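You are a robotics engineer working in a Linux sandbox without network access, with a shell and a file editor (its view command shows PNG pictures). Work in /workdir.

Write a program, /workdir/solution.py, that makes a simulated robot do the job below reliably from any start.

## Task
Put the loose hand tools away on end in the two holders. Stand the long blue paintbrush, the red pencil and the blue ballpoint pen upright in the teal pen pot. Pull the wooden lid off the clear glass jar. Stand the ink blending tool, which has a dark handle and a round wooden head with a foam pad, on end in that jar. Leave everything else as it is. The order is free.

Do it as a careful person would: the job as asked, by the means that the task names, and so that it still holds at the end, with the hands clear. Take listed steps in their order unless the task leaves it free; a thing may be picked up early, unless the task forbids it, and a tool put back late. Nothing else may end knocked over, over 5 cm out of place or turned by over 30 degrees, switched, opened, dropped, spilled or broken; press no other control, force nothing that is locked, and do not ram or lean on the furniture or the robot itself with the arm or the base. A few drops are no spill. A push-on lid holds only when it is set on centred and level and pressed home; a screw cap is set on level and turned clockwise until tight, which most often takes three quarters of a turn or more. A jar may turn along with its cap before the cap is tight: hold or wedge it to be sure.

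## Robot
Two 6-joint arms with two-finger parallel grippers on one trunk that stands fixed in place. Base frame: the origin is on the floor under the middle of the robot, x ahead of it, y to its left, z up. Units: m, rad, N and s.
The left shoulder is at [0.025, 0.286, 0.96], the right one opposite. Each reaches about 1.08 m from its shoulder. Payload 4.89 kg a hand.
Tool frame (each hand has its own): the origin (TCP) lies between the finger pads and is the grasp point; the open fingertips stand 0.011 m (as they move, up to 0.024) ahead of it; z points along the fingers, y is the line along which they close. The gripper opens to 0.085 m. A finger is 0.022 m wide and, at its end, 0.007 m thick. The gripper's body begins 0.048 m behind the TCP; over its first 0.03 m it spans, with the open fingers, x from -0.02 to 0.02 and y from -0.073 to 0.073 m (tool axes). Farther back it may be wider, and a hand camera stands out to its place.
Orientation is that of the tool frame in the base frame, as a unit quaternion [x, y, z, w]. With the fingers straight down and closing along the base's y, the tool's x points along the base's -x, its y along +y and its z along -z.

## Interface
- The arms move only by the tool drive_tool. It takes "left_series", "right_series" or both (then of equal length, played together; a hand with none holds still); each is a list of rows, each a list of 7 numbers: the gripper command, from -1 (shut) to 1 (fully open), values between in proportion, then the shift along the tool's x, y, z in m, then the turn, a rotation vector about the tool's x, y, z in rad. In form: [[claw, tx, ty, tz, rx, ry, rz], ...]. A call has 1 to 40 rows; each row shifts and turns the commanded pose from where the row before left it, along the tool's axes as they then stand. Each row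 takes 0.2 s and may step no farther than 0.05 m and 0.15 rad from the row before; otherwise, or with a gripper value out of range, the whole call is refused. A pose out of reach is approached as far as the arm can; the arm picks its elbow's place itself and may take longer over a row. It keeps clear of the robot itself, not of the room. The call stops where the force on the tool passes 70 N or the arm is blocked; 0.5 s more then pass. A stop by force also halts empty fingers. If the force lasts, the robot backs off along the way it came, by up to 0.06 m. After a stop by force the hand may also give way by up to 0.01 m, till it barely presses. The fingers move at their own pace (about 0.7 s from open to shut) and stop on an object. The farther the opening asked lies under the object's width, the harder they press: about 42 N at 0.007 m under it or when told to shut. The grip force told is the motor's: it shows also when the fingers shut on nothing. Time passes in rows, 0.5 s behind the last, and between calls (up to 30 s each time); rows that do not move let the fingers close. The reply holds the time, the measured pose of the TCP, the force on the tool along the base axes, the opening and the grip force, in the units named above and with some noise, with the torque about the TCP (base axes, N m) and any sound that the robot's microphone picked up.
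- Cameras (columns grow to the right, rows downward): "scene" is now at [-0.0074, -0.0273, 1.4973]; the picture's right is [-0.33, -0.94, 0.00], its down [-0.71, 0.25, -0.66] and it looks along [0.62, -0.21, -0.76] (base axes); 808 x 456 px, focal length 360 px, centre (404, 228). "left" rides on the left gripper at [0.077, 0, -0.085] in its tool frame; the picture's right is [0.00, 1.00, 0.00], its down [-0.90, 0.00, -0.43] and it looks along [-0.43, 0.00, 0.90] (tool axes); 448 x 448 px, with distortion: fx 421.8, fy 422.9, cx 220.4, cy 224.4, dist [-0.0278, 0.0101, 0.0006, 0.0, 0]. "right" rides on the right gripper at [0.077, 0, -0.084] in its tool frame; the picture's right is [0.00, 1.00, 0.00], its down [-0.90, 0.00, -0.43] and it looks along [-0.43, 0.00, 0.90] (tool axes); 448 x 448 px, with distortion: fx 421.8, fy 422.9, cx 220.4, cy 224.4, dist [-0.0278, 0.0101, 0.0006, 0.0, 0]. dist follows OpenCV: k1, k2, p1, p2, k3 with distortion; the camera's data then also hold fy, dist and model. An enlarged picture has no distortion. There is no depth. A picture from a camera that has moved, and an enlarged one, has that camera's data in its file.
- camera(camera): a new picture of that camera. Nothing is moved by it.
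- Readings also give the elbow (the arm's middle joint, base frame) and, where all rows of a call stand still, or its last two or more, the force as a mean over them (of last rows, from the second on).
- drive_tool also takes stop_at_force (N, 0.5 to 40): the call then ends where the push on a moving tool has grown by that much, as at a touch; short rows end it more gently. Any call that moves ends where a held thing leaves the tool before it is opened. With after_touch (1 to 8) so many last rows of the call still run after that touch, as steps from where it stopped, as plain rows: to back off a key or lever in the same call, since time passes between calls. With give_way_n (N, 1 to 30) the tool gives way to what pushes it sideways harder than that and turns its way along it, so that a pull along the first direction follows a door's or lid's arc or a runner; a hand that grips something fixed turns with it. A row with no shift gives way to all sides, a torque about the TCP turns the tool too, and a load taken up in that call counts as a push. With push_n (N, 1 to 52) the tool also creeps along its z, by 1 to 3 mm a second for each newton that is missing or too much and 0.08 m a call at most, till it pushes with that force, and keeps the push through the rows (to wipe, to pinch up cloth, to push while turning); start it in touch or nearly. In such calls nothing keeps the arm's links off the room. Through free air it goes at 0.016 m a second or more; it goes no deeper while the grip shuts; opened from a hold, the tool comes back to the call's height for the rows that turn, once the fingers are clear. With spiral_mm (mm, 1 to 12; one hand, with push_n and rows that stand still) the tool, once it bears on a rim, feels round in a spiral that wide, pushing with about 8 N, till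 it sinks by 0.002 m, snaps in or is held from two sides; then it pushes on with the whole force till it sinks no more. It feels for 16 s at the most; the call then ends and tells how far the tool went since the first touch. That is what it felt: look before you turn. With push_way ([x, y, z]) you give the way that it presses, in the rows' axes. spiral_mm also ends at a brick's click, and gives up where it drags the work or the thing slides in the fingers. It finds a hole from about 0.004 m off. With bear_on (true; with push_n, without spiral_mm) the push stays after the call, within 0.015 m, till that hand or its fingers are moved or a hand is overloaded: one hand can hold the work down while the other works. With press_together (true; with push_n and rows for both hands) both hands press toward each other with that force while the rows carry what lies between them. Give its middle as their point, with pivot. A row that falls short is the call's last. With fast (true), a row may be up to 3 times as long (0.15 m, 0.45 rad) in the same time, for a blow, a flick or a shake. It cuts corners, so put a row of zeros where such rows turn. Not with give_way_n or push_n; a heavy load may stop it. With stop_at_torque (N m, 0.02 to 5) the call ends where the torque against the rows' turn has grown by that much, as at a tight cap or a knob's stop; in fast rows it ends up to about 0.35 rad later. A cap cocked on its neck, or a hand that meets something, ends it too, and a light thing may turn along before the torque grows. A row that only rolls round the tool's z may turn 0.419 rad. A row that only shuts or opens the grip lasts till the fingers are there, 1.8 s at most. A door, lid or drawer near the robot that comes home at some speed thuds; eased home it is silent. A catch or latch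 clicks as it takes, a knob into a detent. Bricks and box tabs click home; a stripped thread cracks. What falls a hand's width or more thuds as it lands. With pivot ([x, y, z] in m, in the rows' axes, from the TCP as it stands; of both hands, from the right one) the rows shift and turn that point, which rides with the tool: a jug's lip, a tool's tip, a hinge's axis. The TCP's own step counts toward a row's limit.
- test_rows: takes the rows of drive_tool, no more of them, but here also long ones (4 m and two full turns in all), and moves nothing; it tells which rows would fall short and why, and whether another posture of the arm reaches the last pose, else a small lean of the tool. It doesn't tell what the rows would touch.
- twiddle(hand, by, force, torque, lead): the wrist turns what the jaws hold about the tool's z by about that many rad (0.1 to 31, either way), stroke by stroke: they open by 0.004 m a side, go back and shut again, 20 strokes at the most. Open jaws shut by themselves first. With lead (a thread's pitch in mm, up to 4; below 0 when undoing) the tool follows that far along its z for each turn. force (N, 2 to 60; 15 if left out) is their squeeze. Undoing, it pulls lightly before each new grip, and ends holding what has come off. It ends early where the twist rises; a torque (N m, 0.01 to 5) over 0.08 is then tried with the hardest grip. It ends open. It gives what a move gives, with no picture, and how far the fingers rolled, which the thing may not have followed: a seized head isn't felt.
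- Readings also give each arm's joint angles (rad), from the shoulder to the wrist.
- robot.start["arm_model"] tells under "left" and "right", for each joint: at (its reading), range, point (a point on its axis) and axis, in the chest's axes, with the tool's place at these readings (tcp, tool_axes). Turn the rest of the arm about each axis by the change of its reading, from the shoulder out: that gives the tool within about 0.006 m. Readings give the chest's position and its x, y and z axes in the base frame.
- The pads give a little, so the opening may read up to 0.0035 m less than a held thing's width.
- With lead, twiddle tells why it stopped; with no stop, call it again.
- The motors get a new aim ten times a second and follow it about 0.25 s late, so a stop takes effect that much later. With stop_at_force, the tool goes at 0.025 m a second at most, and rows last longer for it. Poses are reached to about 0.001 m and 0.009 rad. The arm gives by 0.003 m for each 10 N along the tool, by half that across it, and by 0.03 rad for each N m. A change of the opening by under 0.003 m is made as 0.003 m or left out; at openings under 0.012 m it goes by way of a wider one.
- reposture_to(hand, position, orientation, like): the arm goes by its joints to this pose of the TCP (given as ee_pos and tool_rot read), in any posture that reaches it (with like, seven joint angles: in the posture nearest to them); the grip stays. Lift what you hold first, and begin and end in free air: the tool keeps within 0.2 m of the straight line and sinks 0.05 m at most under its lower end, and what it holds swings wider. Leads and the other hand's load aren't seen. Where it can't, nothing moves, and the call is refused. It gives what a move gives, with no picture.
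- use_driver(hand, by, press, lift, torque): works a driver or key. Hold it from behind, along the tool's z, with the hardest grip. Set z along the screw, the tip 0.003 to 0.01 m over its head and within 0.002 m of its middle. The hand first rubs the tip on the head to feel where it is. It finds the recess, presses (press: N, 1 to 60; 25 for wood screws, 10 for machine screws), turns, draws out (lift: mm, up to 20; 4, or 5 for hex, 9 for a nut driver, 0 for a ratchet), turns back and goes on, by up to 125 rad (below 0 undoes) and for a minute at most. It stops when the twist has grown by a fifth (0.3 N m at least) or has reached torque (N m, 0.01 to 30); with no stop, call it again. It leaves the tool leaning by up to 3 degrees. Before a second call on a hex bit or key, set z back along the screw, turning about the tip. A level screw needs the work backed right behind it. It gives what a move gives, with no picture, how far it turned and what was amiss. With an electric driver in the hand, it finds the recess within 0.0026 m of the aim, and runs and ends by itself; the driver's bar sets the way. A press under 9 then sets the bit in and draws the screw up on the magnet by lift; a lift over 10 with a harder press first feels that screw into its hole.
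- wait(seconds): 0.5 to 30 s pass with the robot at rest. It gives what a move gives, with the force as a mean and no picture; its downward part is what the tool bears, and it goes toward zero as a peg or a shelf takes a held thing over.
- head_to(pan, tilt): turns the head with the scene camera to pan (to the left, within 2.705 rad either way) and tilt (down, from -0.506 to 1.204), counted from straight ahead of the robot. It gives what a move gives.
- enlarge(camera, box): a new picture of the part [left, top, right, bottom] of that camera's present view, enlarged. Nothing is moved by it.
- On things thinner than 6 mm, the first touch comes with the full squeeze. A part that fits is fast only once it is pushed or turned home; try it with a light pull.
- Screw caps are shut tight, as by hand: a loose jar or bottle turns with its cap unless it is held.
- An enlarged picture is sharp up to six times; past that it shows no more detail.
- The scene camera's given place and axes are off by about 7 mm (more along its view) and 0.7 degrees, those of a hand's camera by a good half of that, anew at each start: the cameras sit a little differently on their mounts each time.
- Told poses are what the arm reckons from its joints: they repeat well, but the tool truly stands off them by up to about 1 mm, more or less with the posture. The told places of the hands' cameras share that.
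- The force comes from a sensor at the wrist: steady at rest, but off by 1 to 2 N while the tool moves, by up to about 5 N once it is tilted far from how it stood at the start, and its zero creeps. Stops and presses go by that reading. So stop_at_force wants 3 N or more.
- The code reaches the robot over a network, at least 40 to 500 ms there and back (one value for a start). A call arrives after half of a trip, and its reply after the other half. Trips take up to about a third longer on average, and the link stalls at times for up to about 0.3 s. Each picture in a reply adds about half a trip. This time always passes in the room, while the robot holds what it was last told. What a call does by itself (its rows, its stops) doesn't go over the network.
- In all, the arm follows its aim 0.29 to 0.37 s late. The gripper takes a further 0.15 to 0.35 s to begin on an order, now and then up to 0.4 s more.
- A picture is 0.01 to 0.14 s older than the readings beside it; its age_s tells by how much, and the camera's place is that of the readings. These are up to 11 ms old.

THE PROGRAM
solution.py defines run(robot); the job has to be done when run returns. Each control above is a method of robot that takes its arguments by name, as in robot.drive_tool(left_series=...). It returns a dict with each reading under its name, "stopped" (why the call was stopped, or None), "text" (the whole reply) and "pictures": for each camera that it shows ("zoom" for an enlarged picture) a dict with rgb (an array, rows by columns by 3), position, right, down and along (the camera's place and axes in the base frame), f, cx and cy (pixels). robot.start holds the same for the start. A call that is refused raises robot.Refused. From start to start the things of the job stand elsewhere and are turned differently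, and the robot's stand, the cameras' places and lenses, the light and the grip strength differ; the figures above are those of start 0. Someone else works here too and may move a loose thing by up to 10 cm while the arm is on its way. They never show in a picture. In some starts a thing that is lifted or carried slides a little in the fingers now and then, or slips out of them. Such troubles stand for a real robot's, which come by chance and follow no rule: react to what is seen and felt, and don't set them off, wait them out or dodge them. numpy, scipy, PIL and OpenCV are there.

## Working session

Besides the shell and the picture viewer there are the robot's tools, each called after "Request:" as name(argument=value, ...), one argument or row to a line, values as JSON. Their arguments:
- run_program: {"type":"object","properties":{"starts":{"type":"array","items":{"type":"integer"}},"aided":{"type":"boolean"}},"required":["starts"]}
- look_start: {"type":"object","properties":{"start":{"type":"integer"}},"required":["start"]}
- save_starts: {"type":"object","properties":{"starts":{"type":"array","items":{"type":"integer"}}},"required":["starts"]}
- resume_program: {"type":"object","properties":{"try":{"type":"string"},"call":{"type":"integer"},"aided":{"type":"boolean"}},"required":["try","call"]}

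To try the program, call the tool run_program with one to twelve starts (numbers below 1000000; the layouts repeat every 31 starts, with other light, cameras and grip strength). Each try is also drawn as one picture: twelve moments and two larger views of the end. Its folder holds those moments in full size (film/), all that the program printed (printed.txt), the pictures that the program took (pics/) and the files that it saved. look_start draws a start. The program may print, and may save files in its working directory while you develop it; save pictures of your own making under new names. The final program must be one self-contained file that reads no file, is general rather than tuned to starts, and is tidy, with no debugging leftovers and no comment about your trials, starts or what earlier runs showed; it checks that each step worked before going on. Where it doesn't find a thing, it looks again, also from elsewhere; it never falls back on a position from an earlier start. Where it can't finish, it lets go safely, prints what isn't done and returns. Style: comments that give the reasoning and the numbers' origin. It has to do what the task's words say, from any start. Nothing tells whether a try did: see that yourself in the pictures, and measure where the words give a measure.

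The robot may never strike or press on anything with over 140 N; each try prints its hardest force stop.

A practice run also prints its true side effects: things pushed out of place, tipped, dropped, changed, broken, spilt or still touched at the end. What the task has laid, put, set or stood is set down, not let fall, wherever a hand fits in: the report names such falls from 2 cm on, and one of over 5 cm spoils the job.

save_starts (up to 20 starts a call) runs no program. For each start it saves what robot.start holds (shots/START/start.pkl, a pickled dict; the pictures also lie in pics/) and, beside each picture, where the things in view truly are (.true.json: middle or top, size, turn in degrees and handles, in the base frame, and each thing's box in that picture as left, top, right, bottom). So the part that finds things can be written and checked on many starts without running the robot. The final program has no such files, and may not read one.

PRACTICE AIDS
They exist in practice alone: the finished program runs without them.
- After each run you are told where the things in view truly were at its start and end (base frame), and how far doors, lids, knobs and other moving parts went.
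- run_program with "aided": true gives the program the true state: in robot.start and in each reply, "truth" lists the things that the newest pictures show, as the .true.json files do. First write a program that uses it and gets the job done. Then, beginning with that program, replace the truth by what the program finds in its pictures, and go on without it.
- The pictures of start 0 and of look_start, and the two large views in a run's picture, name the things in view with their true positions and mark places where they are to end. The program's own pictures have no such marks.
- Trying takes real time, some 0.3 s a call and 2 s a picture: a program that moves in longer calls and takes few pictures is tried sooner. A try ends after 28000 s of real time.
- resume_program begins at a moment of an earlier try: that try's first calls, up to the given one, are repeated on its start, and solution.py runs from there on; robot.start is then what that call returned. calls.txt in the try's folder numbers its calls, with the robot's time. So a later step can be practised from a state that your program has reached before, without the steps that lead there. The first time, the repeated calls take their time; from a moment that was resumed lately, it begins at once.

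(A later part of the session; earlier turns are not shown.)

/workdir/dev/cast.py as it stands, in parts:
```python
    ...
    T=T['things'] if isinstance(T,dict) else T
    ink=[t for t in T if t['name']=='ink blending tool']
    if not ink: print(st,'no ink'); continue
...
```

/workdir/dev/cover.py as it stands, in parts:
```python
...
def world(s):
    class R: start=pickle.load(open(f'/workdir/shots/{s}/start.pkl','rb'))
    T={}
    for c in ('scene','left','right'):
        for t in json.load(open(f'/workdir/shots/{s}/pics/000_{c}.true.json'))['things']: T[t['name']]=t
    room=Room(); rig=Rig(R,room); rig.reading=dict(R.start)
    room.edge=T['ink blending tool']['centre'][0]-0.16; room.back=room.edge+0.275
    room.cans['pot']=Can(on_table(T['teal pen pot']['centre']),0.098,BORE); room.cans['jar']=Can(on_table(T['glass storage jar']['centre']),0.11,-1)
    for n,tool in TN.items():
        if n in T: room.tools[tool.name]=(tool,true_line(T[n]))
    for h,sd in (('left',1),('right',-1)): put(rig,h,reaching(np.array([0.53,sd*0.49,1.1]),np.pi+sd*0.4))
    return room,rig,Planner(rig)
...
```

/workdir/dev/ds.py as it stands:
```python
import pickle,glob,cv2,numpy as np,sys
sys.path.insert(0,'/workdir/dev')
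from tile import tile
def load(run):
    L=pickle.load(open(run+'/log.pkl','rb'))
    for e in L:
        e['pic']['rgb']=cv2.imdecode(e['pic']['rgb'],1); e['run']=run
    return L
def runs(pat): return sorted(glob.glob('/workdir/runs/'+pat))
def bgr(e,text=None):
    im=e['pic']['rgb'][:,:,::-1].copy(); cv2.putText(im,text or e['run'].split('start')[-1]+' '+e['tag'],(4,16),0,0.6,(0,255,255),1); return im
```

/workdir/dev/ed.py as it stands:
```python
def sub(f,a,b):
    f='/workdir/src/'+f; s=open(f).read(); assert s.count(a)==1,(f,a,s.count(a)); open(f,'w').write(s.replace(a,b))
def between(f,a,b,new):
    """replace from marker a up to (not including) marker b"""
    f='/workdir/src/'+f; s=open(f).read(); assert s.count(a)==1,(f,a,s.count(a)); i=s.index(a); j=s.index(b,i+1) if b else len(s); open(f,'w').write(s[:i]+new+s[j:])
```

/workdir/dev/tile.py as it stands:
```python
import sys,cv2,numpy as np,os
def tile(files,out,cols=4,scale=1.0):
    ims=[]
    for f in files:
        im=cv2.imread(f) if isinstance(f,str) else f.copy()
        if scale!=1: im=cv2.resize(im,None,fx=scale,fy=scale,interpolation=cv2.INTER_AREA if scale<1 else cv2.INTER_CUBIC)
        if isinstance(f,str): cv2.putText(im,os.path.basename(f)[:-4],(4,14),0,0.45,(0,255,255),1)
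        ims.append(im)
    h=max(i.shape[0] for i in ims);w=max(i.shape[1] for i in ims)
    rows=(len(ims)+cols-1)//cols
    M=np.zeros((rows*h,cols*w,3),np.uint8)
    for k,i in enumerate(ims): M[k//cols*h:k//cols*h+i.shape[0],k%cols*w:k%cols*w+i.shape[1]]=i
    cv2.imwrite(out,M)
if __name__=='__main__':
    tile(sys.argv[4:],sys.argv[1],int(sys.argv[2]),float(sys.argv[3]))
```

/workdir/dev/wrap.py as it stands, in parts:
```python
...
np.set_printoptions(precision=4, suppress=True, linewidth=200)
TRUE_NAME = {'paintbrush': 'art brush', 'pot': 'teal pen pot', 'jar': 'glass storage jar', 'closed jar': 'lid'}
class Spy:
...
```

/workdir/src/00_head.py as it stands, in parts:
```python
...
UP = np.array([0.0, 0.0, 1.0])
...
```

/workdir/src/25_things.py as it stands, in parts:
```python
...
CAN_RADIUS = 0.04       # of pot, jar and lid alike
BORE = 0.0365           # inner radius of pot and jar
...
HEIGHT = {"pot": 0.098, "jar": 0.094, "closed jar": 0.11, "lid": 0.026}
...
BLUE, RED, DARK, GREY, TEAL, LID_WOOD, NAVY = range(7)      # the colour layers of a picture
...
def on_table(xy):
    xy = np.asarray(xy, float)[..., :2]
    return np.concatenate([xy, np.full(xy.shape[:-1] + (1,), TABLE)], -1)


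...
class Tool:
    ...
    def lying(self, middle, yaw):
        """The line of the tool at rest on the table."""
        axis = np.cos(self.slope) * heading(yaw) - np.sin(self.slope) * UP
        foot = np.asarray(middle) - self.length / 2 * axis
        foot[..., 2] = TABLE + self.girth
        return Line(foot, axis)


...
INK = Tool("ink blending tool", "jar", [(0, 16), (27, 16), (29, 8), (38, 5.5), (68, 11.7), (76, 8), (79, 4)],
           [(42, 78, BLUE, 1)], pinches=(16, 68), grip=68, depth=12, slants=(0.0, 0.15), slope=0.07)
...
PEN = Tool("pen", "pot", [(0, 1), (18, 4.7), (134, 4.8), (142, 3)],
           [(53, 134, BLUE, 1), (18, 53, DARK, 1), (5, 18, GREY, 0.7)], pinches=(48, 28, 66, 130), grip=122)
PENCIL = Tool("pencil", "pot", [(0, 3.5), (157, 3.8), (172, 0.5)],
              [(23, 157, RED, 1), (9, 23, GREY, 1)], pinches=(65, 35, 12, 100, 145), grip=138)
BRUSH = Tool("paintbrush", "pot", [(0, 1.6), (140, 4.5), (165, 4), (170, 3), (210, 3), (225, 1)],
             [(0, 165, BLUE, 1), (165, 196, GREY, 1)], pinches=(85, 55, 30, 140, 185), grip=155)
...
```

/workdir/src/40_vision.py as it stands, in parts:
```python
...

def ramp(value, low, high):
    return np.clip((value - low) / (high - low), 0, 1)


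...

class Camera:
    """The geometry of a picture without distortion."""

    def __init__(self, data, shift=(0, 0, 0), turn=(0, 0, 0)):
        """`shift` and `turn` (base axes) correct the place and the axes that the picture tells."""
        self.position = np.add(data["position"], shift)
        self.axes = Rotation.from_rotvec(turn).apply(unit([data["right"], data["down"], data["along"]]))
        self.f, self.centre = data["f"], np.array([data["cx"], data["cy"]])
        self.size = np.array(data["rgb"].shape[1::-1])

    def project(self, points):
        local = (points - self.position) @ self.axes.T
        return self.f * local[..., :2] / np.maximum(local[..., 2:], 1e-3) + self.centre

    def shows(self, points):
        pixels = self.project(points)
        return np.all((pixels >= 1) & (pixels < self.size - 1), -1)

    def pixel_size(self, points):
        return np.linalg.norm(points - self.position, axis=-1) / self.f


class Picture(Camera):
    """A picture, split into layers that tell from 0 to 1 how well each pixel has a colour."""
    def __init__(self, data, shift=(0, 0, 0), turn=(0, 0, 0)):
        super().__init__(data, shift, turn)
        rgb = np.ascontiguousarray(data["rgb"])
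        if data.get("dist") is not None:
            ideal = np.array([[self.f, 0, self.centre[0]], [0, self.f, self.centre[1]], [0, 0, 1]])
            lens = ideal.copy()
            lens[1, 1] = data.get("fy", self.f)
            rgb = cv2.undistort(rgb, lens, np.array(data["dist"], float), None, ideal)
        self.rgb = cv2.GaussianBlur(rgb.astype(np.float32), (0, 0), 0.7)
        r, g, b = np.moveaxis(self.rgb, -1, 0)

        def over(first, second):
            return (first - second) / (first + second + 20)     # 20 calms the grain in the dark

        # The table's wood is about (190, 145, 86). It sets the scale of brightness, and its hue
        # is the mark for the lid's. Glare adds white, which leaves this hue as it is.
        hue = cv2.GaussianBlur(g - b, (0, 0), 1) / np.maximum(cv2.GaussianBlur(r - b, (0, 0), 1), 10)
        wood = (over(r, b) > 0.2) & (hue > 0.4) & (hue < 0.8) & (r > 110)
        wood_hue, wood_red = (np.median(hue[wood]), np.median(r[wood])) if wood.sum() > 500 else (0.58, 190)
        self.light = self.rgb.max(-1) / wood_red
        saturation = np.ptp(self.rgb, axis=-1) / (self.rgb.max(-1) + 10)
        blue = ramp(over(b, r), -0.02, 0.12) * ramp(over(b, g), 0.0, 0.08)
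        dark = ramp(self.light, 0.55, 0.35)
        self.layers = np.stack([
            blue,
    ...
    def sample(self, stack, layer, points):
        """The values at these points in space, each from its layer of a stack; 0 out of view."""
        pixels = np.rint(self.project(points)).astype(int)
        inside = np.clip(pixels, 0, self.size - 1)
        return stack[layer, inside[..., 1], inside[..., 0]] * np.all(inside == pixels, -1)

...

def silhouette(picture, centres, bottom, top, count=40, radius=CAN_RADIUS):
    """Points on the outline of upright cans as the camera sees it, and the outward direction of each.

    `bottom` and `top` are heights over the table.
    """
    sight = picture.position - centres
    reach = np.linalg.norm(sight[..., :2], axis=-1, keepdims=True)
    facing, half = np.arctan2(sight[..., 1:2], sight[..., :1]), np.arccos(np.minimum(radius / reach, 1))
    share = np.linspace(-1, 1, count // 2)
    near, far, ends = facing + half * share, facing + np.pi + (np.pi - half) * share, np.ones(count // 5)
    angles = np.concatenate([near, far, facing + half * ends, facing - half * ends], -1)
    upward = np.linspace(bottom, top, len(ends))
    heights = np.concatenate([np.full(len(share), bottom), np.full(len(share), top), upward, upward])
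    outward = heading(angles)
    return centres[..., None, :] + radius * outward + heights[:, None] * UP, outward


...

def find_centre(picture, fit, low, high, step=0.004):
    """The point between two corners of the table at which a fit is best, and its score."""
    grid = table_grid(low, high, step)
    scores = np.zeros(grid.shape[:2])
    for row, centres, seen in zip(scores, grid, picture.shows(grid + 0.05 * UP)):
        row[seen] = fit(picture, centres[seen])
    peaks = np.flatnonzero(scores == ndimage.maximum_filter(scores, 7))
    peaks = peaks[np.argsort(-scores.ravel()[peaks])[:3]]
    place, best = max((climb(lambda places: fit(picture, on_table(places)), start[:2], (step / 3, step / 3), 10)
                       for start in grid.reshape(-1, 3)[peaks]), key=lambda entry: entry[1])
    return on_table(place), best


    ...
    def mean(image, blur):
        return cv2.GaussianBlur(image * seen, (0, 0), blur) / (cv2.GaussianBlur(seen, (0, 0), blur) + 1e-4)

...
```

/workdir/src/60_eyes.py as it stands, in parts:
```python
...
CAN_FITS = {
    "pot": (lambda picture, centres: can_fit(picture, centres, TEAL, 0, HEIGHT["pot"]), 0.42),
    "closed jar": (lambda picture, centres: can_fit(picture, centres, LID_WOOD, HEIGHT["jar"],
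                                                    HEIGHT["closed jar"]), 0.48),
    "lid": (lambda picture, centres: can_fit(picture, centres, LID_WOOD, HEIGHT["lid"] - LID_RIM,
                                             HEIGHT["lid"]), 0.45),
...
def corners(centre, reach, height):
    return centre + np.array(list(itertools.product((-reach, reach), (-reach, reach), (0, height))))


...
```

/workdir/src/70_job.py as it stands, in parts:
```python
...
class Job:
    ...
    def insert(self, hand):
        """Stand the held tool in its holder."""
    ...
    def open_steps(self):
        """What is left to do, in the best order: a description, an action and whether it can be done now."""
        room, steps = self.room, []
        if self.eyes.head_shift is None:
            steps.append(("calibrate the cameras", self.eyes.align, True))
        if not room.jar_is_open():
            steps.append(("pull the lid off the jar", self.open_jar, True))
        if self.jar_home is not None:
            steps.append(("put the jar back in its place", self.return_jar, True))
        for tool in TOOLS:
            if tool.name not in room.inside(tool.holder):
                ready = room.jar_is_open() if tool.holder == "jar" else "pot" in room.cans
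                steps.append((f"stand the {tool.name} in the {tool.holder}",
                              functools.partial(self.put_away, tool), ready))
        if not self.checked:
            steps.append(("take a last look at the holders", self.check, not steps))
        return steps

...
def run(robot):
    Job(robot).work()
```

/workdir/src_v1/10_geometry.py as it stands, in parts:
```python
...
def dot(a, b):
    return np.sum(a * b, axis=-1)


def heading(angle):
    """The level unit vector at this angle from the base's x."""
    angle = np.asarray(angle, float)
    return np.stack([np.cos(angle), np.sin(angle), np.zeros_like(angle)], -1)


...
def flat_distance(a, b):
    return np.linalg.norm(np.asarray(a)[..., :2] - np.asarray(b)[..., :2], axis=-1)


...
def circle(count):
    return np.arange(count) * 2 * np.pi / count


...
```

```bash
cd /workdir/dev; export OMP_NUM_THREADS=1 OPENBLAS_NUM_THREADS=1; python - <<'E'
exec(open('/workdir/dev/ed.py').read())
sub('40_vision.py','''class Camera:
    """The geometry''','''def wood_colour(rgb):
    """The colour of the table in a picture that shows much of it. Nothing else as large is as warm."""
    pixels = rgb[::4, ::4].reshape(-1, 3).astype(float)
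    warmth = pixels[:, 0] - pixels[:, 2]
    return np.median(pixels[warmth >= 0.7 * max(np.percentile(warmth, 90), 0)], 0)


class Camera:
    """The geometry''')
sub('40_vision.py','''    def __init__(self, data, shift=(0, 0, 0), turn=(0, 0, 0)):
        super().__init__(data, shift, turn)
''','''    def __init__(self, data, wood, shift=(0, 0, 0), turn=(0, 0, 0)):
        """`wood` is the table's colour in this camera. It takes the camera's colour cast out."""
        super().__init__(data, shift, turn)
''')
sub('40_vision.py','''cv2.GaussianBlur(rgb.astype(np.float32), (0, 0), 0.7)''','''cv2.GaussianBlur((rgb * WOOD / wood).astype(np.float32), (0, 0), 0.7)''')
sub('40_vision.py','''        # The table's wood is about (190, 145, 86). It sets the scale of brightness, and its hue
        # is the mark for the lid's. Glare adds white, which leaves this hue as it is.
''','''        # The wood in this very picture sets the scale of brightness, and its hue is the mark for
        # the lid's. Glare adds white, which leaves this hue as it is.
''')
sub('40_vision.py','''def ramp(value''','''WOOD = np.array([190, 143, 86])         # the table's colour in a camera without a cast


def ramp(value''')
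E
cat > lib.py <<'E'
import glob,sys,time
sys.path.insert(0,'/workdir/dev')
exec(''.join(open(f).read() for f in sorted(glob.glob('/workdir/src/*.py'))))
import ds
from ds import *
np.set_printoptions(precision=3,suppress=True,linewidth=170)
TN={'art brush':BRUSH,'pencil':PENCIL,'pen':PEN,'ink blending tool':INK}
def load(run):
    L=ds.load(run); W={}
    for i,e in enumerate(L):
        e['i']=i; e['id']=run.split('/')[-1].replace('_start','_')+':%d'%i
        if 'cam' not in e: e['cam']='scene' if e['pic']['rgb'].shape[1]>500 else e['tag']; e['head_shift']=None; e['mount']={}
        W.setdefault(e['cam'],[]).append(wood_colour(e['pic']['rgb'])); e['wood']=np.median(W[e['cam']],0)
    return L
def true_line(t):
    tool=TN[t['name']]; yaw=np.radians(t['yaw'])+{'pen':np.pi,'ink blending tool':np.pi/2}.get(t['name'],0)
    return tool.lying(np.array(t['centre']),yaw)
def pic(e):
    if e["cam"]=="scene": return Picture(e["pic"],e['wood']) if e["head_shift"] is None else Picture(e["pic"],e['wood'],e["head_shift"])
    if e['cam'] not in e['mount']: return Picture(e["pic"],e['wood'])
    m=e["mount"][e["cam"]]; m=m if m.ndim==2 else np.array([m,0*m])
    return Picture(e["pic"],e['wood'],*(m@e["poses"][e["cam"]][:3,:3].T))
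def tc(e,n): return np.array(e['truth'][{'paintbrush':'art brush','pot':'teal pen pot','jar':'glass storage jar'}.get(n,n)]['centre'])
def get(*ids):
    C={}; out=[]
    for s in ids:
        r,i=s.split(':'); r=r.replace('_','_start')
        if r not in C: C[r]=load('/workdir/runs/'+r)
        out.append(C[r][int(i)])
    return out
def vis(p): return np.clip(p.rgb,0,255).astype(np.uint8)[:,:,::-1].copy()
def lay(p,k): return cv2.cvtColor((p.layers[k]*255).astype(np.uint8),cv2.COLOR_GRAY2BGR)
def txt(im,t): cv2.putText(im,t,(4,16),0,0.6,(0,255,255),1); return im
E
cat > v5.py <<'E'
from lib import *
ims=[]
E=get('015_5:16','015_5:17','015_5:19','015_5:36','015_5:37','015_5:41')
for e in E: ims.append(txt(vis(pic(e)),e['id'])); print(e['wood'])
for e,k in zip(E,(TEAL,TEAL,TEAL,LID_WOOD,LID_WOOD,LID_WOOD)): ims.append(lay(pic(e),k))
tile(ims,'/workdir/view/a.png',6,0.6)
L=load('/workdir/runs/015_start5'); print(L[40]['truth']['lid'],L[40]['truth']['teal pen pot'])
E
python v5.py
```

```text
[174. 164. 113.]
[174.  164.  112.5]
[175.  165.  112.5]
[174. 164. 112.]
[174.  164.5 112.5]
[177. 166. 113.]
{'name': 'lid', 'centre': [0.783, -0.075, 0.857], 'size': [0.08, 0.08, 0.025], 'yaw': -94.0, 'tilt': 0, 'foot_top_z': [0.844, 0.87]} {'name': 'teal pen pot', 'centre': [0.676, -0.195, 0.809], 'size': [0.08, 0.08, 0.098], 'yaw': 147.0, 'tilt': 0, 'foot_top_z': [0.76, 0.858]}
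```

View /workdir/view/a.png

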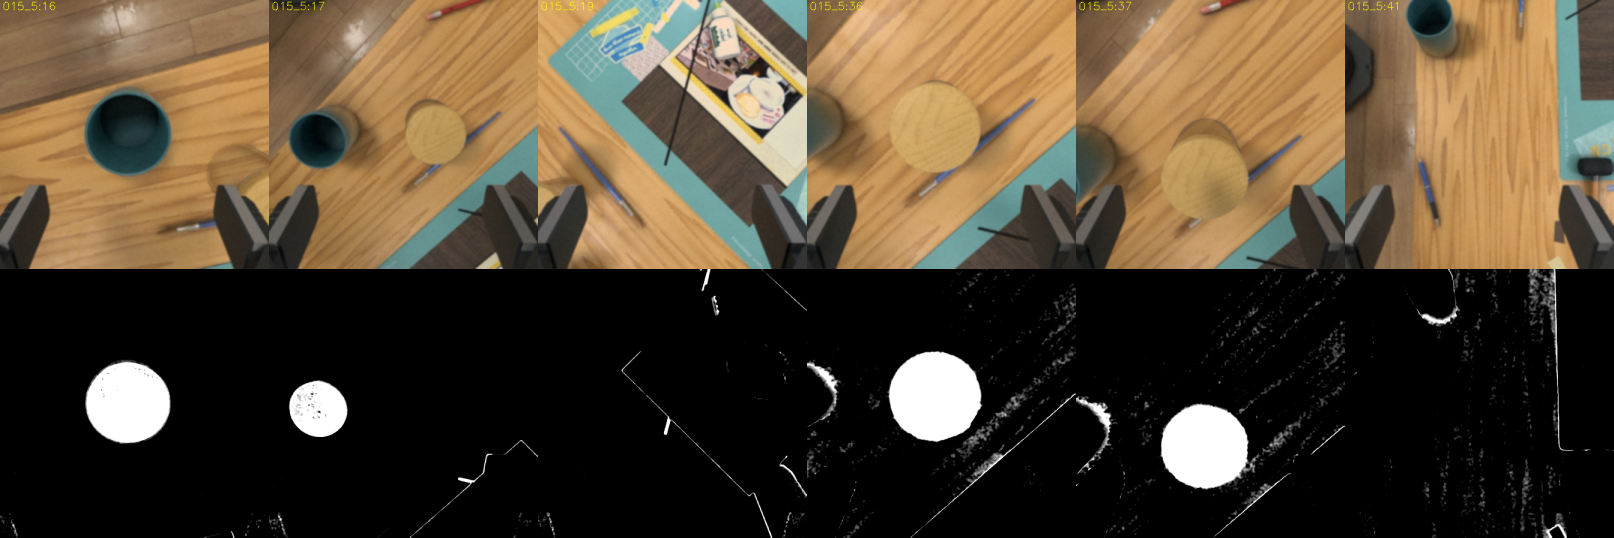

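```bash
cd /workdir/dev; export OMP_NUM_THREADS=1 OPENBLAS_NUM_THREADS=1; cat > v5.py <<'E'
from lib import *
ims=[]
E=[]
for r in runs('015_*'):
    L=load(r)
    c=[e for e in L if e['tag'] in('watch','check_holder') and e['cam']!='scene' and Camera(e['pic']).shows(tc(e,'pot')) and np.linalg.norm(e['pic']['position']-tc(e,'pot'))<.6]
    E+=c[1::max(len(c)//3,1)][:3]
E=E[:12]
for j in (0,6):
    for e in E[j:j+6]: ims.append(txt(vis(pic(e)),e['id']))
    for e in E[j:j+6]: ims.append(lay(pic(e),TEAL))
tile(ims,'/workdir/view/a.png',6,0.6)
E
python v5.py
```

```text
(no output)
```

View /workdir/view/a.png

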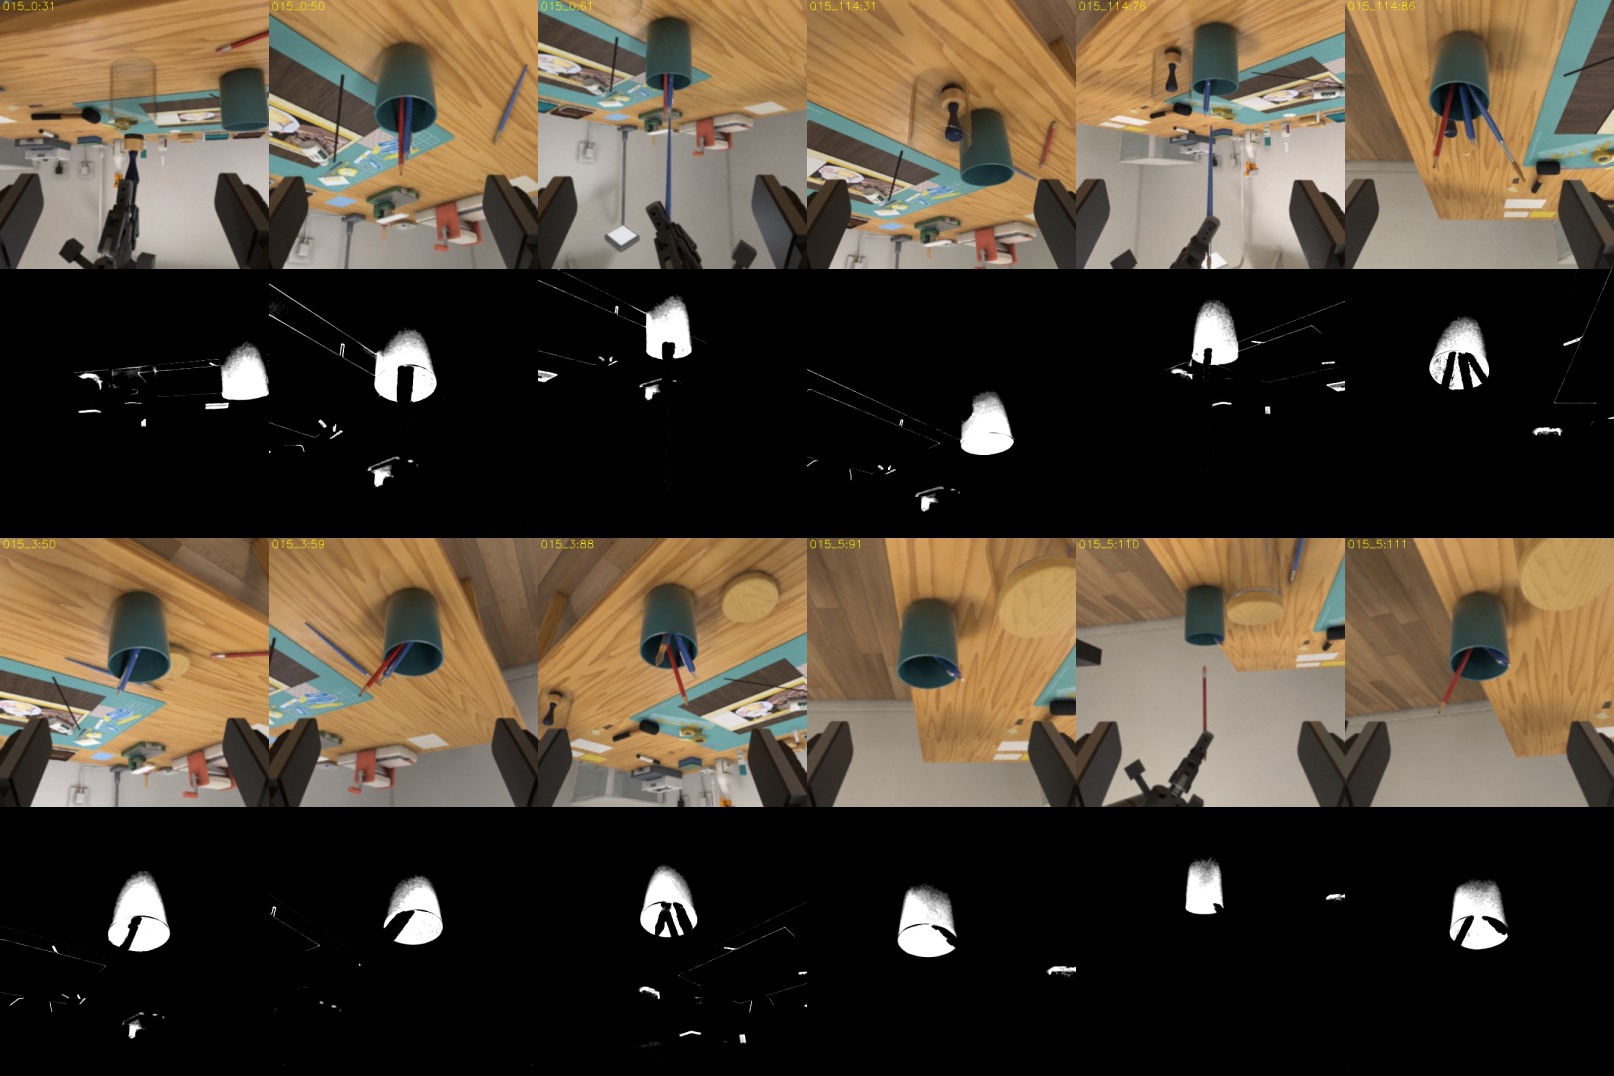

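```bash
cd /workdir/dev; export OMP_NUM_THREADS=1 OPENBLAS_NUM_THREADS=1; cat > e_can.py <<'E'
from lib import *
import pickle
def pot2(picture, centres):
    top=HEIGHT['pot']
    points,outward=silhouette(picture,centres,0,top)
    upper,_=silhouette(picture,centres,0.6*top,top)
    core=centres[...,None,:]+top*UP
    blur=4*picture.pixel_size(core)[...,None]*outward
    def teal(where): return picture.sample(picture.layers,TEAL,where).mean(-1)
    edge=np.r_[20:56]
    ring=core+0.5*CAN_RADIUS*outward[...,:40,:]
    return (0.35*teal((upper-blur)[...,20:,:])+0.35*teal((upper-blur/2)[...,20:,:])+0.3*teal(np.concatenate([ring,core+0.85*CAN_RADIUS*outward[...,:20,:]],-2))
        -0.4*teal((upper+blur)[...,20:,:])-0.4*teal((upper+blur/2)[...,20:,:])-0.2*teal((points+blur)[...,:20,:]))
FITS={'old':CAN_FITS['pot'][0],'new':pot2}
R={k:[] for k in FITS}
for run in runs('011_*')+runs('015_*'):
    for e in load(run):
        if 'teal pen pot' not in e['truth'] or (e['cam']!='scene' and e['cam'] not in e['mount']): continue
        if e['cam']=='scene' and e['i']%4: continue
        c=on_table(tc(e,'pot')); p=pic(e)
        seen=p.shows(corners(c,0.035,0.1)).all() and (e['cam']=='scene' or p.project(c+.1*UP)[1]<330) and (e['cam']=='scene' or np.linalg.norm(p.position-c)<.62)
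        for k,f in FITS.items():
            if seen: got,s=find_centre(p,f,c-0.04,c+0.04)
            else: got,s=c,np.nan
            far=find_centre(p,lambda p,x:f(p,x)*(flat_distance(x,c)>0.11),np.array([.55,-.7]),np.array([1.15,.6]),0.012)
            R[k].append((e['id'],e['cam'][0],e['tag'],s,1000*flat_distance(got,c),far[1],far[0]))
pickle.dump(R,open('/tmp/ecan.pkl','wb'))
for k,rows in R.items():
    for sel,name in ((lambda r:r[1]=='s','scene'),(lambda r:r[1]!='s' and r[2] in('watch','check_holder'),'side'),(lambda r:r[1]!='s' and r[2] not in('watch','check_holder'),'top')):
        rr=[r for r in rows if sel(r)]; s=np.array([r[3:6] for r in rr]); ok=np.isfinite(s[:,0])
        print(k,name,ok.sum(),'score',np.percentile(s[ok,0],[0,5,25,50]),'err',np.percentile(s[ok,1],[50,75,95,100]),'false',np.percentile(s[:,2],[50,95,99,100]))
rows=R['new']
print([(r[0],r[2],round(r[3],2),round(r[4])) for r in rows if r[3]<.5 or (r[1]!='s' and r[4]>6)])
print([(r[0],round(r[5],2),r[6][:2].round(2).tolist()) for r in sorted(rows,key=lambda r:-r[5])[:8]])
E
time python e_can.py
```

```text
old scene 55 score [0.427 0.473 0.563 0.611] err [ 3.936  6.527 19.889 30.273] false [0.219 0.392 0.524 0.599]
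old side 32 score [0.389 0.429 0.469 0.518] err [ 2.495  4.115 38.269 43.347] false [0.19  0.35  0.385 0.39 ]
old top 50 score [0.417 0.472 0.578 0.693] err [ 2.637  4.475 17.998 30.299] false [0.034 0.208 0.283 0.684]
new scene 55 score [0.5   0.544 0.657 0.756] err [ 3.655  6.281 16.243 30.965] false [0.506 0.701 0.755 0.76 ]
new side 32 score [0.475 0.509 0.596 0.671] err [2.358 3.5   6.704 7.283] false [0.231 0.353 0.544 0.652]
new top 50 score [0.533 0.559 0.693 0.759] err [1.934 3.048 4.751 7.285] false [0.042 0.21  0.315 0.568]
[('015_0:30', 'watch', 0.8, 7), ('015_0:58', 'watch', 0.67, 6), ('015_0:64', 'survey', 0.5, 3), ('015_114:86', 'check_holder', 0.47, 1), ('015_3:93', 'check_holder', 0.5, 3), ('015_5:110', 'watch', 0.67, 7), ('015_5:117', 'inspect', 0.55, 7)]
[('015_5:0', 0.76, [0.79, 0.57]), ('011_116:0', 0.75, [0.74, 0.57]), ('011_115:0', 0.73, [0.76, 0.55]), ('011_113:0', 0.7, [0.75, 0.59]), ('011_114:0', 0.7, [0.8, 0.6]), ('015_114:0', 0.69, [0.8, 0.6]), ('011_115:32', 0.68, [0.78, 0.55]), ('011_116:40', 0.68, [0.74, 0.57])]
real	1m26.062s
user	1m25.850s
sys	0m0.797s
```

```bash
cd /workdir/dev; export OMP_NUM_THREADS=1 OPENBLAS_NUM_THREADS=1; cat > v5.py <<'E'
from lib import *
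import pickle
R=pickle.load(open('/tmp/ecan.pkl','rb'))['new']
top=[r for r in sorted(R,key=lambda r:-r[5])]
print([(r[0],round(r[5],2),r[6][:2].round(2).tolist()) for r in top if r[6][1]<0.5][:10])
sel=[top[0],top[6]]+[r for r in top if r[6][1]<0.5][:2]
ims=[]
for r,e in zip(sel,get(*[r[0] for r in sel])):
    p=pic(e); im=vis(p); l=lay(p,TEAL)
    for q in p.project(silhouette(p,r[6],0,.098)[0]): cv2.circle(im,tuple(int(v) for v in q),1,(0,0,255),-1)
    ims+=[cv2.copyMakeBorder(x,0,456-x.shape[0],0,808-x.shape[1],0) for x in (txt(im,r[0]),l)]
tile(ims,'/workdir/view/a.png',4,0.5)
E
python v5.py
```

```text
[('015_5:201', 0.65, [1.12, -0.07]), ('015_5:19', 0.57, [0.93, -0.15]), ('015_114:30', 0.37, [1.03, -0.01]), ('015_0:30', 0.35, [0.71, -0.07]), ('015_0:31', 0.35, [0.71, -0.07]), ('015_5:53', 0.33, [0.98, -0.46]), ('015_5:121', 0.31, [0.98, -0.46]), ('015_5:110', 0.31, [0.72, -0.09]), ('015_0:50', 0.29, [1.14, 0.23]), ('015_0:41', 0.29, [1.15, 0.22])]
```

View /workdir/view/a.png

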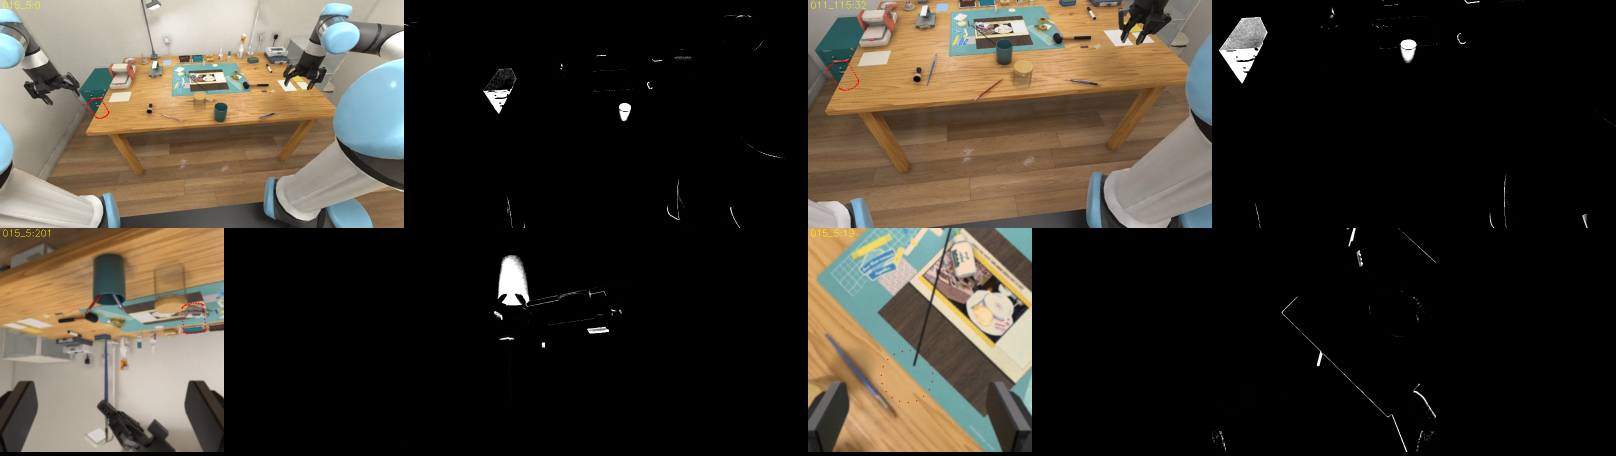

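```bash
cd /workdir/dev; export OMP_NUM_THREADS=1 OPENBLAS_NUM_THREADS=1; python - <<'E'
import json,numpy as np
D={}
for st in range(31):
    T={}
    for c in ('scene','left','right'):
        t=json.load(open(f'/workdir/shots/{st}/pics/000_{c}.true.json')); t=t['things'] if isinstance(t,dict) else t
        T.update({x['name']:x for x in t})
    e=T['ink blending tool']['centre'][0]-.16
    D.setdefault('edge',[]).append([e,0])
    for n,x in T.items(): D.setdefault(n,[]).append([x['centre'][0]-e,x['centre'][1]])
for n,v in D.items():
    v=np.array(v); print('%-28s'%n,len(v),v.min(0).round(2),v.max(0).round(2))
E
for f in /workdir/runs/01[015]_*/printed.txt; do :; done; grep -h -i "moved" /workdir/runs/01[015]_*/*.txt | grep -v "held\|again" | cut -c1-200 | head
```

```text
edge                         31 [0.58 0.  ] [0.68 0.  ]
art brush                    31 [ 0.02 -0.09] [0.26 0.38]
teal pen pot                 31 [ 0.04 -0.27] [0.24 0.16]
pencil                       31 [ 0.   -0.09] [0.24 0.35]
pen                          31 [ 0.03 -0.59] [ 0.22 -0.12]
glass storage jar            31 [ 0.03 -0.47] [0.24 0.  ]
ink blending tool            31 [0.16 0.26] [0.16 0.36]
lid                          29 [ 0.03 -0.47] [0.24 0.  ]
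brown card offcut            4 [ 0.29 -0.59] [ 0.29 -0.54]
black rubber mallet          1 [ 0.35 -0.49] [ 0.35 -0.49]
```

```bash
cd /workdir/dev; export OMP_NUM_THREADS=1 OPENBLAS_NUM_THREADS=1; python - <<'E'
exec(open('/workdir/dev/ed.py').read())
between('40_vision.py','def silhouette(','def find_centre(','''def silhouette(picture, centres, bottom, top, radius=CAN_RADIUS):
    """Points in order round the outline of upright cans as the camera sees it, and the outward direction
    at each: 20 along the base's near side, 8 up, 28 along the top's far side and 8 down.

    `bottom` and `top` are heights over the table.
    """
    sight = picture.position - centres
    reach = np.linalg.norm(sight[..., :2], axis=-1, keepdims=True)
    facing, half = np.arctan2(sight[..., 1:2], sight[..., :1]), np.arccos(np.minimum(radius / reach, 1))
    near, far, upward = np.linspace(-1, 1, 20), np.linspace(-1, 1, 28), np.linspace(bottom, top, 10)[1:-1]
    ends = np.ones(len(upward))
    angles = facing + np.concatenate([half * near, half * ends, np.pi + (np.pi - half) * far, -half * ends], -1)
    heights = np.concatenate([0 * near + bottom, upward, 0 * far + top, upward[::-1]])
    outward = heading(angles)
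    return centres[..., None, :] + radius * outward + heights[:, None] * UP, outward


def tangents(picture, outline):
    """The step in the picture from each point of a closed outline's one neighbour to the other."""
    pixels = picture.project(outline)
    return np.roll(pixels, -1, -2) - np.roll(pixels, 1, -2)


def can_fit(picture, centres, layer, bottom, top, sure=None):
    """How well a colour fills the outline of an upright can and ends there.

    If the colour may fade toward the base, it has to show only from the height `sure` up.
    """
    core = centres[..., None, :] + top * UP
    blur = 4 * picture.pixel_size(core)[..., None]          # an edge is about four pixels wide
    total = 0
    for lowest, rings in ((sure or bottom, ((-1, 0, 0.35), (-0.5, 0, 0.35), (0, 0.5, 0.3))),
                          (bottom, ((0.5, 0, -0.5), (1, 0, -0.5)))):
        points, outward = silhouette(picture, centres, lowest, top)
        length = np.linalg.norm(tangents(picture, points), axis=-1) + 1e-6
        for out, inward, weight in rings:
            values = picture.sample(picture.layers, layer, points + out * blur * outward + inward * (core - points))
            total = total + weight * dot(values, length) / length.sum(-1)
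    return total


def glass_fit(picture, centres):
    """How well thin lines follow the sides, the base and the rim of the clear jar.

    The darkest lines are those of the inner wall. The sides cross the grain and count double.
    """
    wall = silhouette(picture, centres, 0.003, HEIGHT["jar"] - 0.005, BORE)[0]
    rim = centres[..., None, :] + (CAN_RADIUS + BORE) / 2 * heading(circle(40)) + HEIGHT["jar"] * UP
    step = np.concatenate([tangents(picture, wall), tangents(picture, rim)], -2)
    direction = np.rint(np.arctan2(step[..., 0], -step[..., 1]) * 12 / np.pi).astype(int) % 12
    weight = np.repeat([1.25, 2.5, 0, 2.5, 1], [20, 8, 28, 8, 40])
    return picture.sample(picture.ridges, direction, np.concatenate([wall, rim], -2)) @ weight / weight.sum()


''')
E
cat > e_can.py <<'E'
from lib import *
import pickle
what=sys.argv[1]
if what=='pot':
    FITS={k:(lambda p,c,k=k:can_fit(p,c,TEAL,0,.098,k)) for k in (0.06,0.08,0.097)}
elif what=='lid':
    FITS={'lid':None}
else: FITS={'jar':glass_fit}
R={k:[] for k in FITS}
for run in runs('010_*')[:0]+runs('011_*')+runs('015_*')+runs('01[6-9]_*'):
    for e in load(run):
        nm={'pot':'teal pen pot','lid':'lid','jar':'glass storage jar'}[what]
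        if nm not in e['truth'] or (e['cam']!='scene' and e['cam'] not in e['mount']): continue
        if e['cam']=='scene' and (e['i']%3 or e['i']==0): continue
        z=tc(e,nm)[2]; c=on_table(tc(e,nm))
        if what=='jar' and tc(e,'lid')[2]>.8: continue
        p=pic(e)
        seen=p.shows(corners(c,0.035,0.1)).all() and (e['cam']=='scene' or p.project(c+.1*UP)[1]<330) and (e['cam']=='scene' or np.linalg.norm(p.position-c)<.62)
        edge=tc(e,'ink blending tool')[0]-.18 if e['i']<20 else edge
        for k,f in FITS.items():
            f=f or CAN_FITS['closed jar' if z>.8 else 'lid'][0]
            if seen: got,s=find_centre(p,f,c-0.04,c+0.04)
            else: got,s=c,np.nan
            pot=tc(e,'pot'); lid=tc(e,'lid') if 'lid' in e['truth'] else pot
            far=find_centre(p,lambda p,x:f(p,x)*(flat_distance(x,c)>0.11)*((what!='jar')|((flat_distance(x,pot)>.075)&(flat_distance(x,lid)>.075))),np.array([edge,-.72]),np.array([edge+.39,.5]),0.012 if what!='jar' else 0.006)
            R[k].append((e['id'],e['cam'][0],e['tag'],s,1000*flat_distance(got,c),far[1],far[0]))
pickle.dump(R,open('/tmp/ecan_%s.pkl'%what,'wb'))
for k,rows in R.items():
    for sel,name in ((lambda r:r[1]=='s','scene'),(lambda r:r[1]!='s' and r[2] in('watch','check_holder'),'side'),(lambda r:r[1]!='s' and r[2] not in('watch','check_holder'),'top')):
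        rr=[r for r in rows if sel(r)]; s=np.array([r[3:6] for r in rr]); ok=np.isfinite(s[:,0])
        print(k,name,ok.sum(),'score',np.percentile(s[ok,0],[0,5,25,50]),'err',np.percentile(s[ok,1],[50,75,95,100]),'false',np.percentile(s[:,2],[50,95,99,100]))
print([(r[0],r[2],round(r[3],2),round(r[4])) for r in rows if r[3]<{'jar':.4}.get(what,.5) or (r[1]!='s' and r[4]>6)])
print([(r[0],round(r[5],2),r[6][:2].round(2).tolist()) for r in sorted(rows,key=lambda r:-r[5])[:8]])
E
(python e_can.py pot > /tmp/p.txt &  python e_can.py lid > /tmp/l.txt; python e_can.py jar > /tmp/j.txt; wait); cat /tmp/p.txt /tmp/l.txt /tmp/j.txt
```

```text
0.06 scene 40 score [0.557 0.578 0.647 0.743] err [ 2.826  5.972 21.067 34.076] false [0.153 0.196 0.287 0.501]
0.06 side 32 score [0.514 0.541 0.649 0.714] err [2.545 3.448 5.786 7.028] false [0.146 0.293 0.353 0.353]
0.06 top 50 score [0.499 0.514 0.575 0.691] err [ 2.562  4.087  5.151 13.965] false [0.024 0.149 0.185 0.212]
0.08 scene 40 score [0.593 0.636 0.692 0.845] err [ 3.637  6.943 20.411 33.863] false [0.191 0.24  0.355 0.604]
0.08 side 32 score [0.532 0.606 0.691 0.776] err [2.224 3.64  7.025 7.416] false [0.154 0.405 0.542 0.544]
0.08 top 50 score [0.513 0.524 0.583 0.727] err [2.315 3.332 4.978 5.381] false [0.026 0.163 0.193 0.233]
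0.097 scene 40 score [0.678 0.701 0.825 0.938] err [ 3.149  6.27  21.334 34.197] false [0.203 0.279 0.72  0.795]
0.097 side 32 score [0.653 0.702 0.761 0.817] err [2.851 4.132 6.632 9.061] false [0.179 0.568 0.666 0.666]
0.097 top 50 score [0.513 0.517 0.614 0.805] err [2.33  3.299 4.38  5.414] false [0.029 0.188 0.236 0.283]
[('015_0:30', 'watch', 0.93, 9), ('015_0:58', 'watch', 0.8, 6), ('015_5:110', 'watch', 0.88, 7)]
[('011_115:30', 0.8, [0.78, 0.55]), ('011_115:3', 0.69, [0.75, 0.55]), ('015_0:31', 0.67, [0.71, -0.07]), ('015_0:30', 0.67, [0.71, -0.07]), ('015_114:30', 0.56, [1.03, -0.01]), ('015_5:110', 0.56, [0.7, -0.09]), ('015_0:49', 0.45, [0.74, -0.13]), ('015_3:58', 0.39, [0.65, -0.13])]
lid scene 30 score [0.457 0.597 0.642 0.701] err [ 7.742  8.569 12.044 13.881] false [0.183 0.478 0.516 0.518]
lid side 8 score [0.028 0.053 0.272 0.415] err [ 5.154  6.21  34.968 49.608] false [0.206 0.414 0.434 0.439]
lid top 40 score [0.376 0.533 0.653 0.831] err [1.515 1.953 4.258 5.912] false [0.083 0.186 0.242 0.267]
[('011_117:30', '', 0.46, 12), ('015_0:29', 'take', 0.38, 4), ('015_114:68', 'take', 0.38, 6), ('015_3:49', 'watch', 0.33, 4), ('015_3:50', 'check_holder', 0.35, 5), ('015_3:58', 'watch', 0.03, 50), ('015_3:59', 'check_holder', 0.1, 5), ('015_3:88', 'check_holder', 0.7, 8), ('015_5:90', 'watch', 0.49, 6)]
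[('011_0:36', 0.52, [0.72, -0.11]), ('011_116:36', 0.52, [0.71, -0.15]), ('011_113:33', 0.51, [0.71, -0.13]), ('011_116:30', 0.49, [0.71, -0.15]), ('011_113:27', 0.46, [0.71, -0.13]), ('011_113:39', 0.46, [0.71, -0.13]), ('011_117:30', 0.44, [0.76, -0.01]), ('011_0:30', 0.44, [0.72, -0.11])]Traceback (most recent call last):
  File "/workdir/dev/e_can.py", line 16, in <module>
    if what=='jar' and tc(e,'lid')[2]>.8: continue
                       ~~^^^^^^^^^
  File "/workdir/dev/lib.py", line 23, in tc
    def tc(e,n): return np.array(e['truth'][{'paintbrush':'art brush','pot':'teal pen pot','jar':'glass storage jar'}.get(n,n)]['centre'])
                                 ~~~~~~~~~~^^^^^^^^^^^^^^^^^^^^^^^^^^^^^^^^^^^^^^^^^^^^^^^^^^^^^^^^^^^^^^^^^^^^^^^^^^^^^^^^^^^^
KeyError: 'lid'
```

```bash
cd /workdir/dev; export OMP_NUM_THREADS=1 OPENBLAS_NUM_THREADS=1; sed -i "s/if what=='jar' and tc(e,'lid')\[2\]>.8: continue/if what=='jar' and ('lid' not in e['truth'] or tc(e,'lid')[2]>.8): continue/; s/((what!='jar')|((flat_distance(x,pot)>.075)&(flat_distance(x,lid)>.075)))/((what=='pot')|((flat_distance(x,pot)>.075)\&(flat_distance(x,lid)>.075)))/; s/for k in (0.06,0.08,0.097)/for k in (0.07,)/" e_can.py; (python e_can.py lid > /tmp/l.txt & python e_can.py jar > /tmp/j.txt; wait); cat /tmp/l.txt /tmp/j.txt
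```

```text
lid scene 30 score [0.457 0.597 0.642 0.701] err [ 7.742  8.569 12.044 13.881] false [0.182 0.478 0.516 0.518]
lid side 8 score [0.028 0.053 0.272 0.415] err [ 5.154  6.21  34.968 49.608] false [0.19  0.414 0.434 0.439]
lid top 40 score [0.376 0.533 0.653 0.831] err [1.515 1.953 4.258 5.912] false [0.078 0.186 0.242 0.267]
[('011_117:30', '', 0.46, 12), ('015_0:29', 'take', 0.38, 4), ('015_114:68', 'take', 0.38, 6), ('015_3:49', 'watch', 0.33, 4), ('015_3:50', 'check_holder', 0.35, 5), ('015_3:58', 'watch', 0.03, 50), ('015_3:59', 'check_holder', 0.1, 5), ('015_3:88', 'check_holder', 0.7, 8), ('015_5:90', 'watch', 0.49, 6)]
[('011_0:36', 0.52, [0.72, -0.11]), ('011_116:36', 0.52, [0.71, -0.15]), ('011_113:33', 0.51, [0.71, -0.13]), ('011_116:30', 0.49, [0.71, -0.15]), ('011_113:27', 0.46, [0.71, -0.13]), ('011_113:39', 0.46, [0.71, -0.13]), ('011_117:30', 0.44, [0.76, -0.01]), ('011_0:30', 0.44, [0.72, -0.11])]Traceback (most recent call last):
  File "/workdir/dev/e_can.py", line 19, in <module>
    edge=tc(e,'ink blending tool')[0]-.18 if e['i']<20 else edge
                                                            ^^^^
NameError: name 'edge' is not defined
```

```bash
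cd /workdir/dev; export OMP_NUM_THREADS=1 OPENBLAS_NUM_THREADS=1; python - <<'E'
s=open('e_can.py').read()
s=s.replace("        edge=tc(e,'ink blending tool')[0]-.18 if e['i']<20 else edge\n","").replace("        nm={","        if e['i']<5 and 'ink blending tool' in e['truth']: edge=tc(e,'ink blending tool')[0]-.18\n        nm={")
open('e_can.py','w').write(s)
E
cat > v5.py <<'E'
from lib import *
import pickle
R=pickle.load(open('/tmp/ecan_lid.pkl','rb'))['lid']
top=[r for r in sorted(R,key=lambda r:-r[5])]
sel=[top[0],top[2]]
ims=[]
for r,e in zip(sel,get(*[r[0] for r in sel])):
    p=pic(e); im=vis(p); l=lay(p,LID_WOOD)
    for q in p.project(silhouette(p,r[6],0.01,.026)[0]): cv2.circle(im,tuple(int(v) for v in q),1,(0,0,255),-1)
    ims+=[cv2.copyMakeBorder(x,0,456-x.shape[0],0,808-x.shape[1],0) for x in (txt(im,r[0]),l)]
tile(ims,'/workdir/view/a.png',2,0.8)
E
python v5.py & python e_can.py jar; wait
```

```text
jar scene 17 score [0.402 0.417 0.428 0.453] err [ 6.298  8.01  10.839 12.902] false [0.341 0.394 0.433 0.445]
jar side 14 score [0.343 0.372 0.407 0.429] err [ 4.575  6.12  13.632 20.025] false [0.391 0.442 0.456 0.461]
jar top 6 score [0.356 0.36  0.375 0.454] err [ 4.749 29.268 41.854 43.364] false [0.339 0.603 0.647 0.677]
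[('015_0:32', 'check_holder', 0.39, 10), ('015_114:26', 'inspect', 0.39, 43), ('015_114:47', 'check_holder', 0.39, 8), ('015_114:77', 'check_holder', 0.42, 6), ('015_114:86', 'check_holder', 0.34, 20), ('015_3:36', 'inspect', 0.36, 37), ('015_3:48', 'take', 0.37, 4)]
[('015_114:75', 0.68, [0.83, 0.03]), ('015_3:64', 0.64, [0.87, -0.02]), ('015_114:74', 0.63, [0.89, 0.18]), ('015_114:60', 0.62, [0.82, 0.32]), ('015_0:46', 0.6, [0.66, -0.01]), ('015_0:57', 0.6, [0.76, 0.25]), ('015_3:37', 0.59, [0.76, 0.26]), ('015_3:56', 0.58, [0.67, 0.24])]
```

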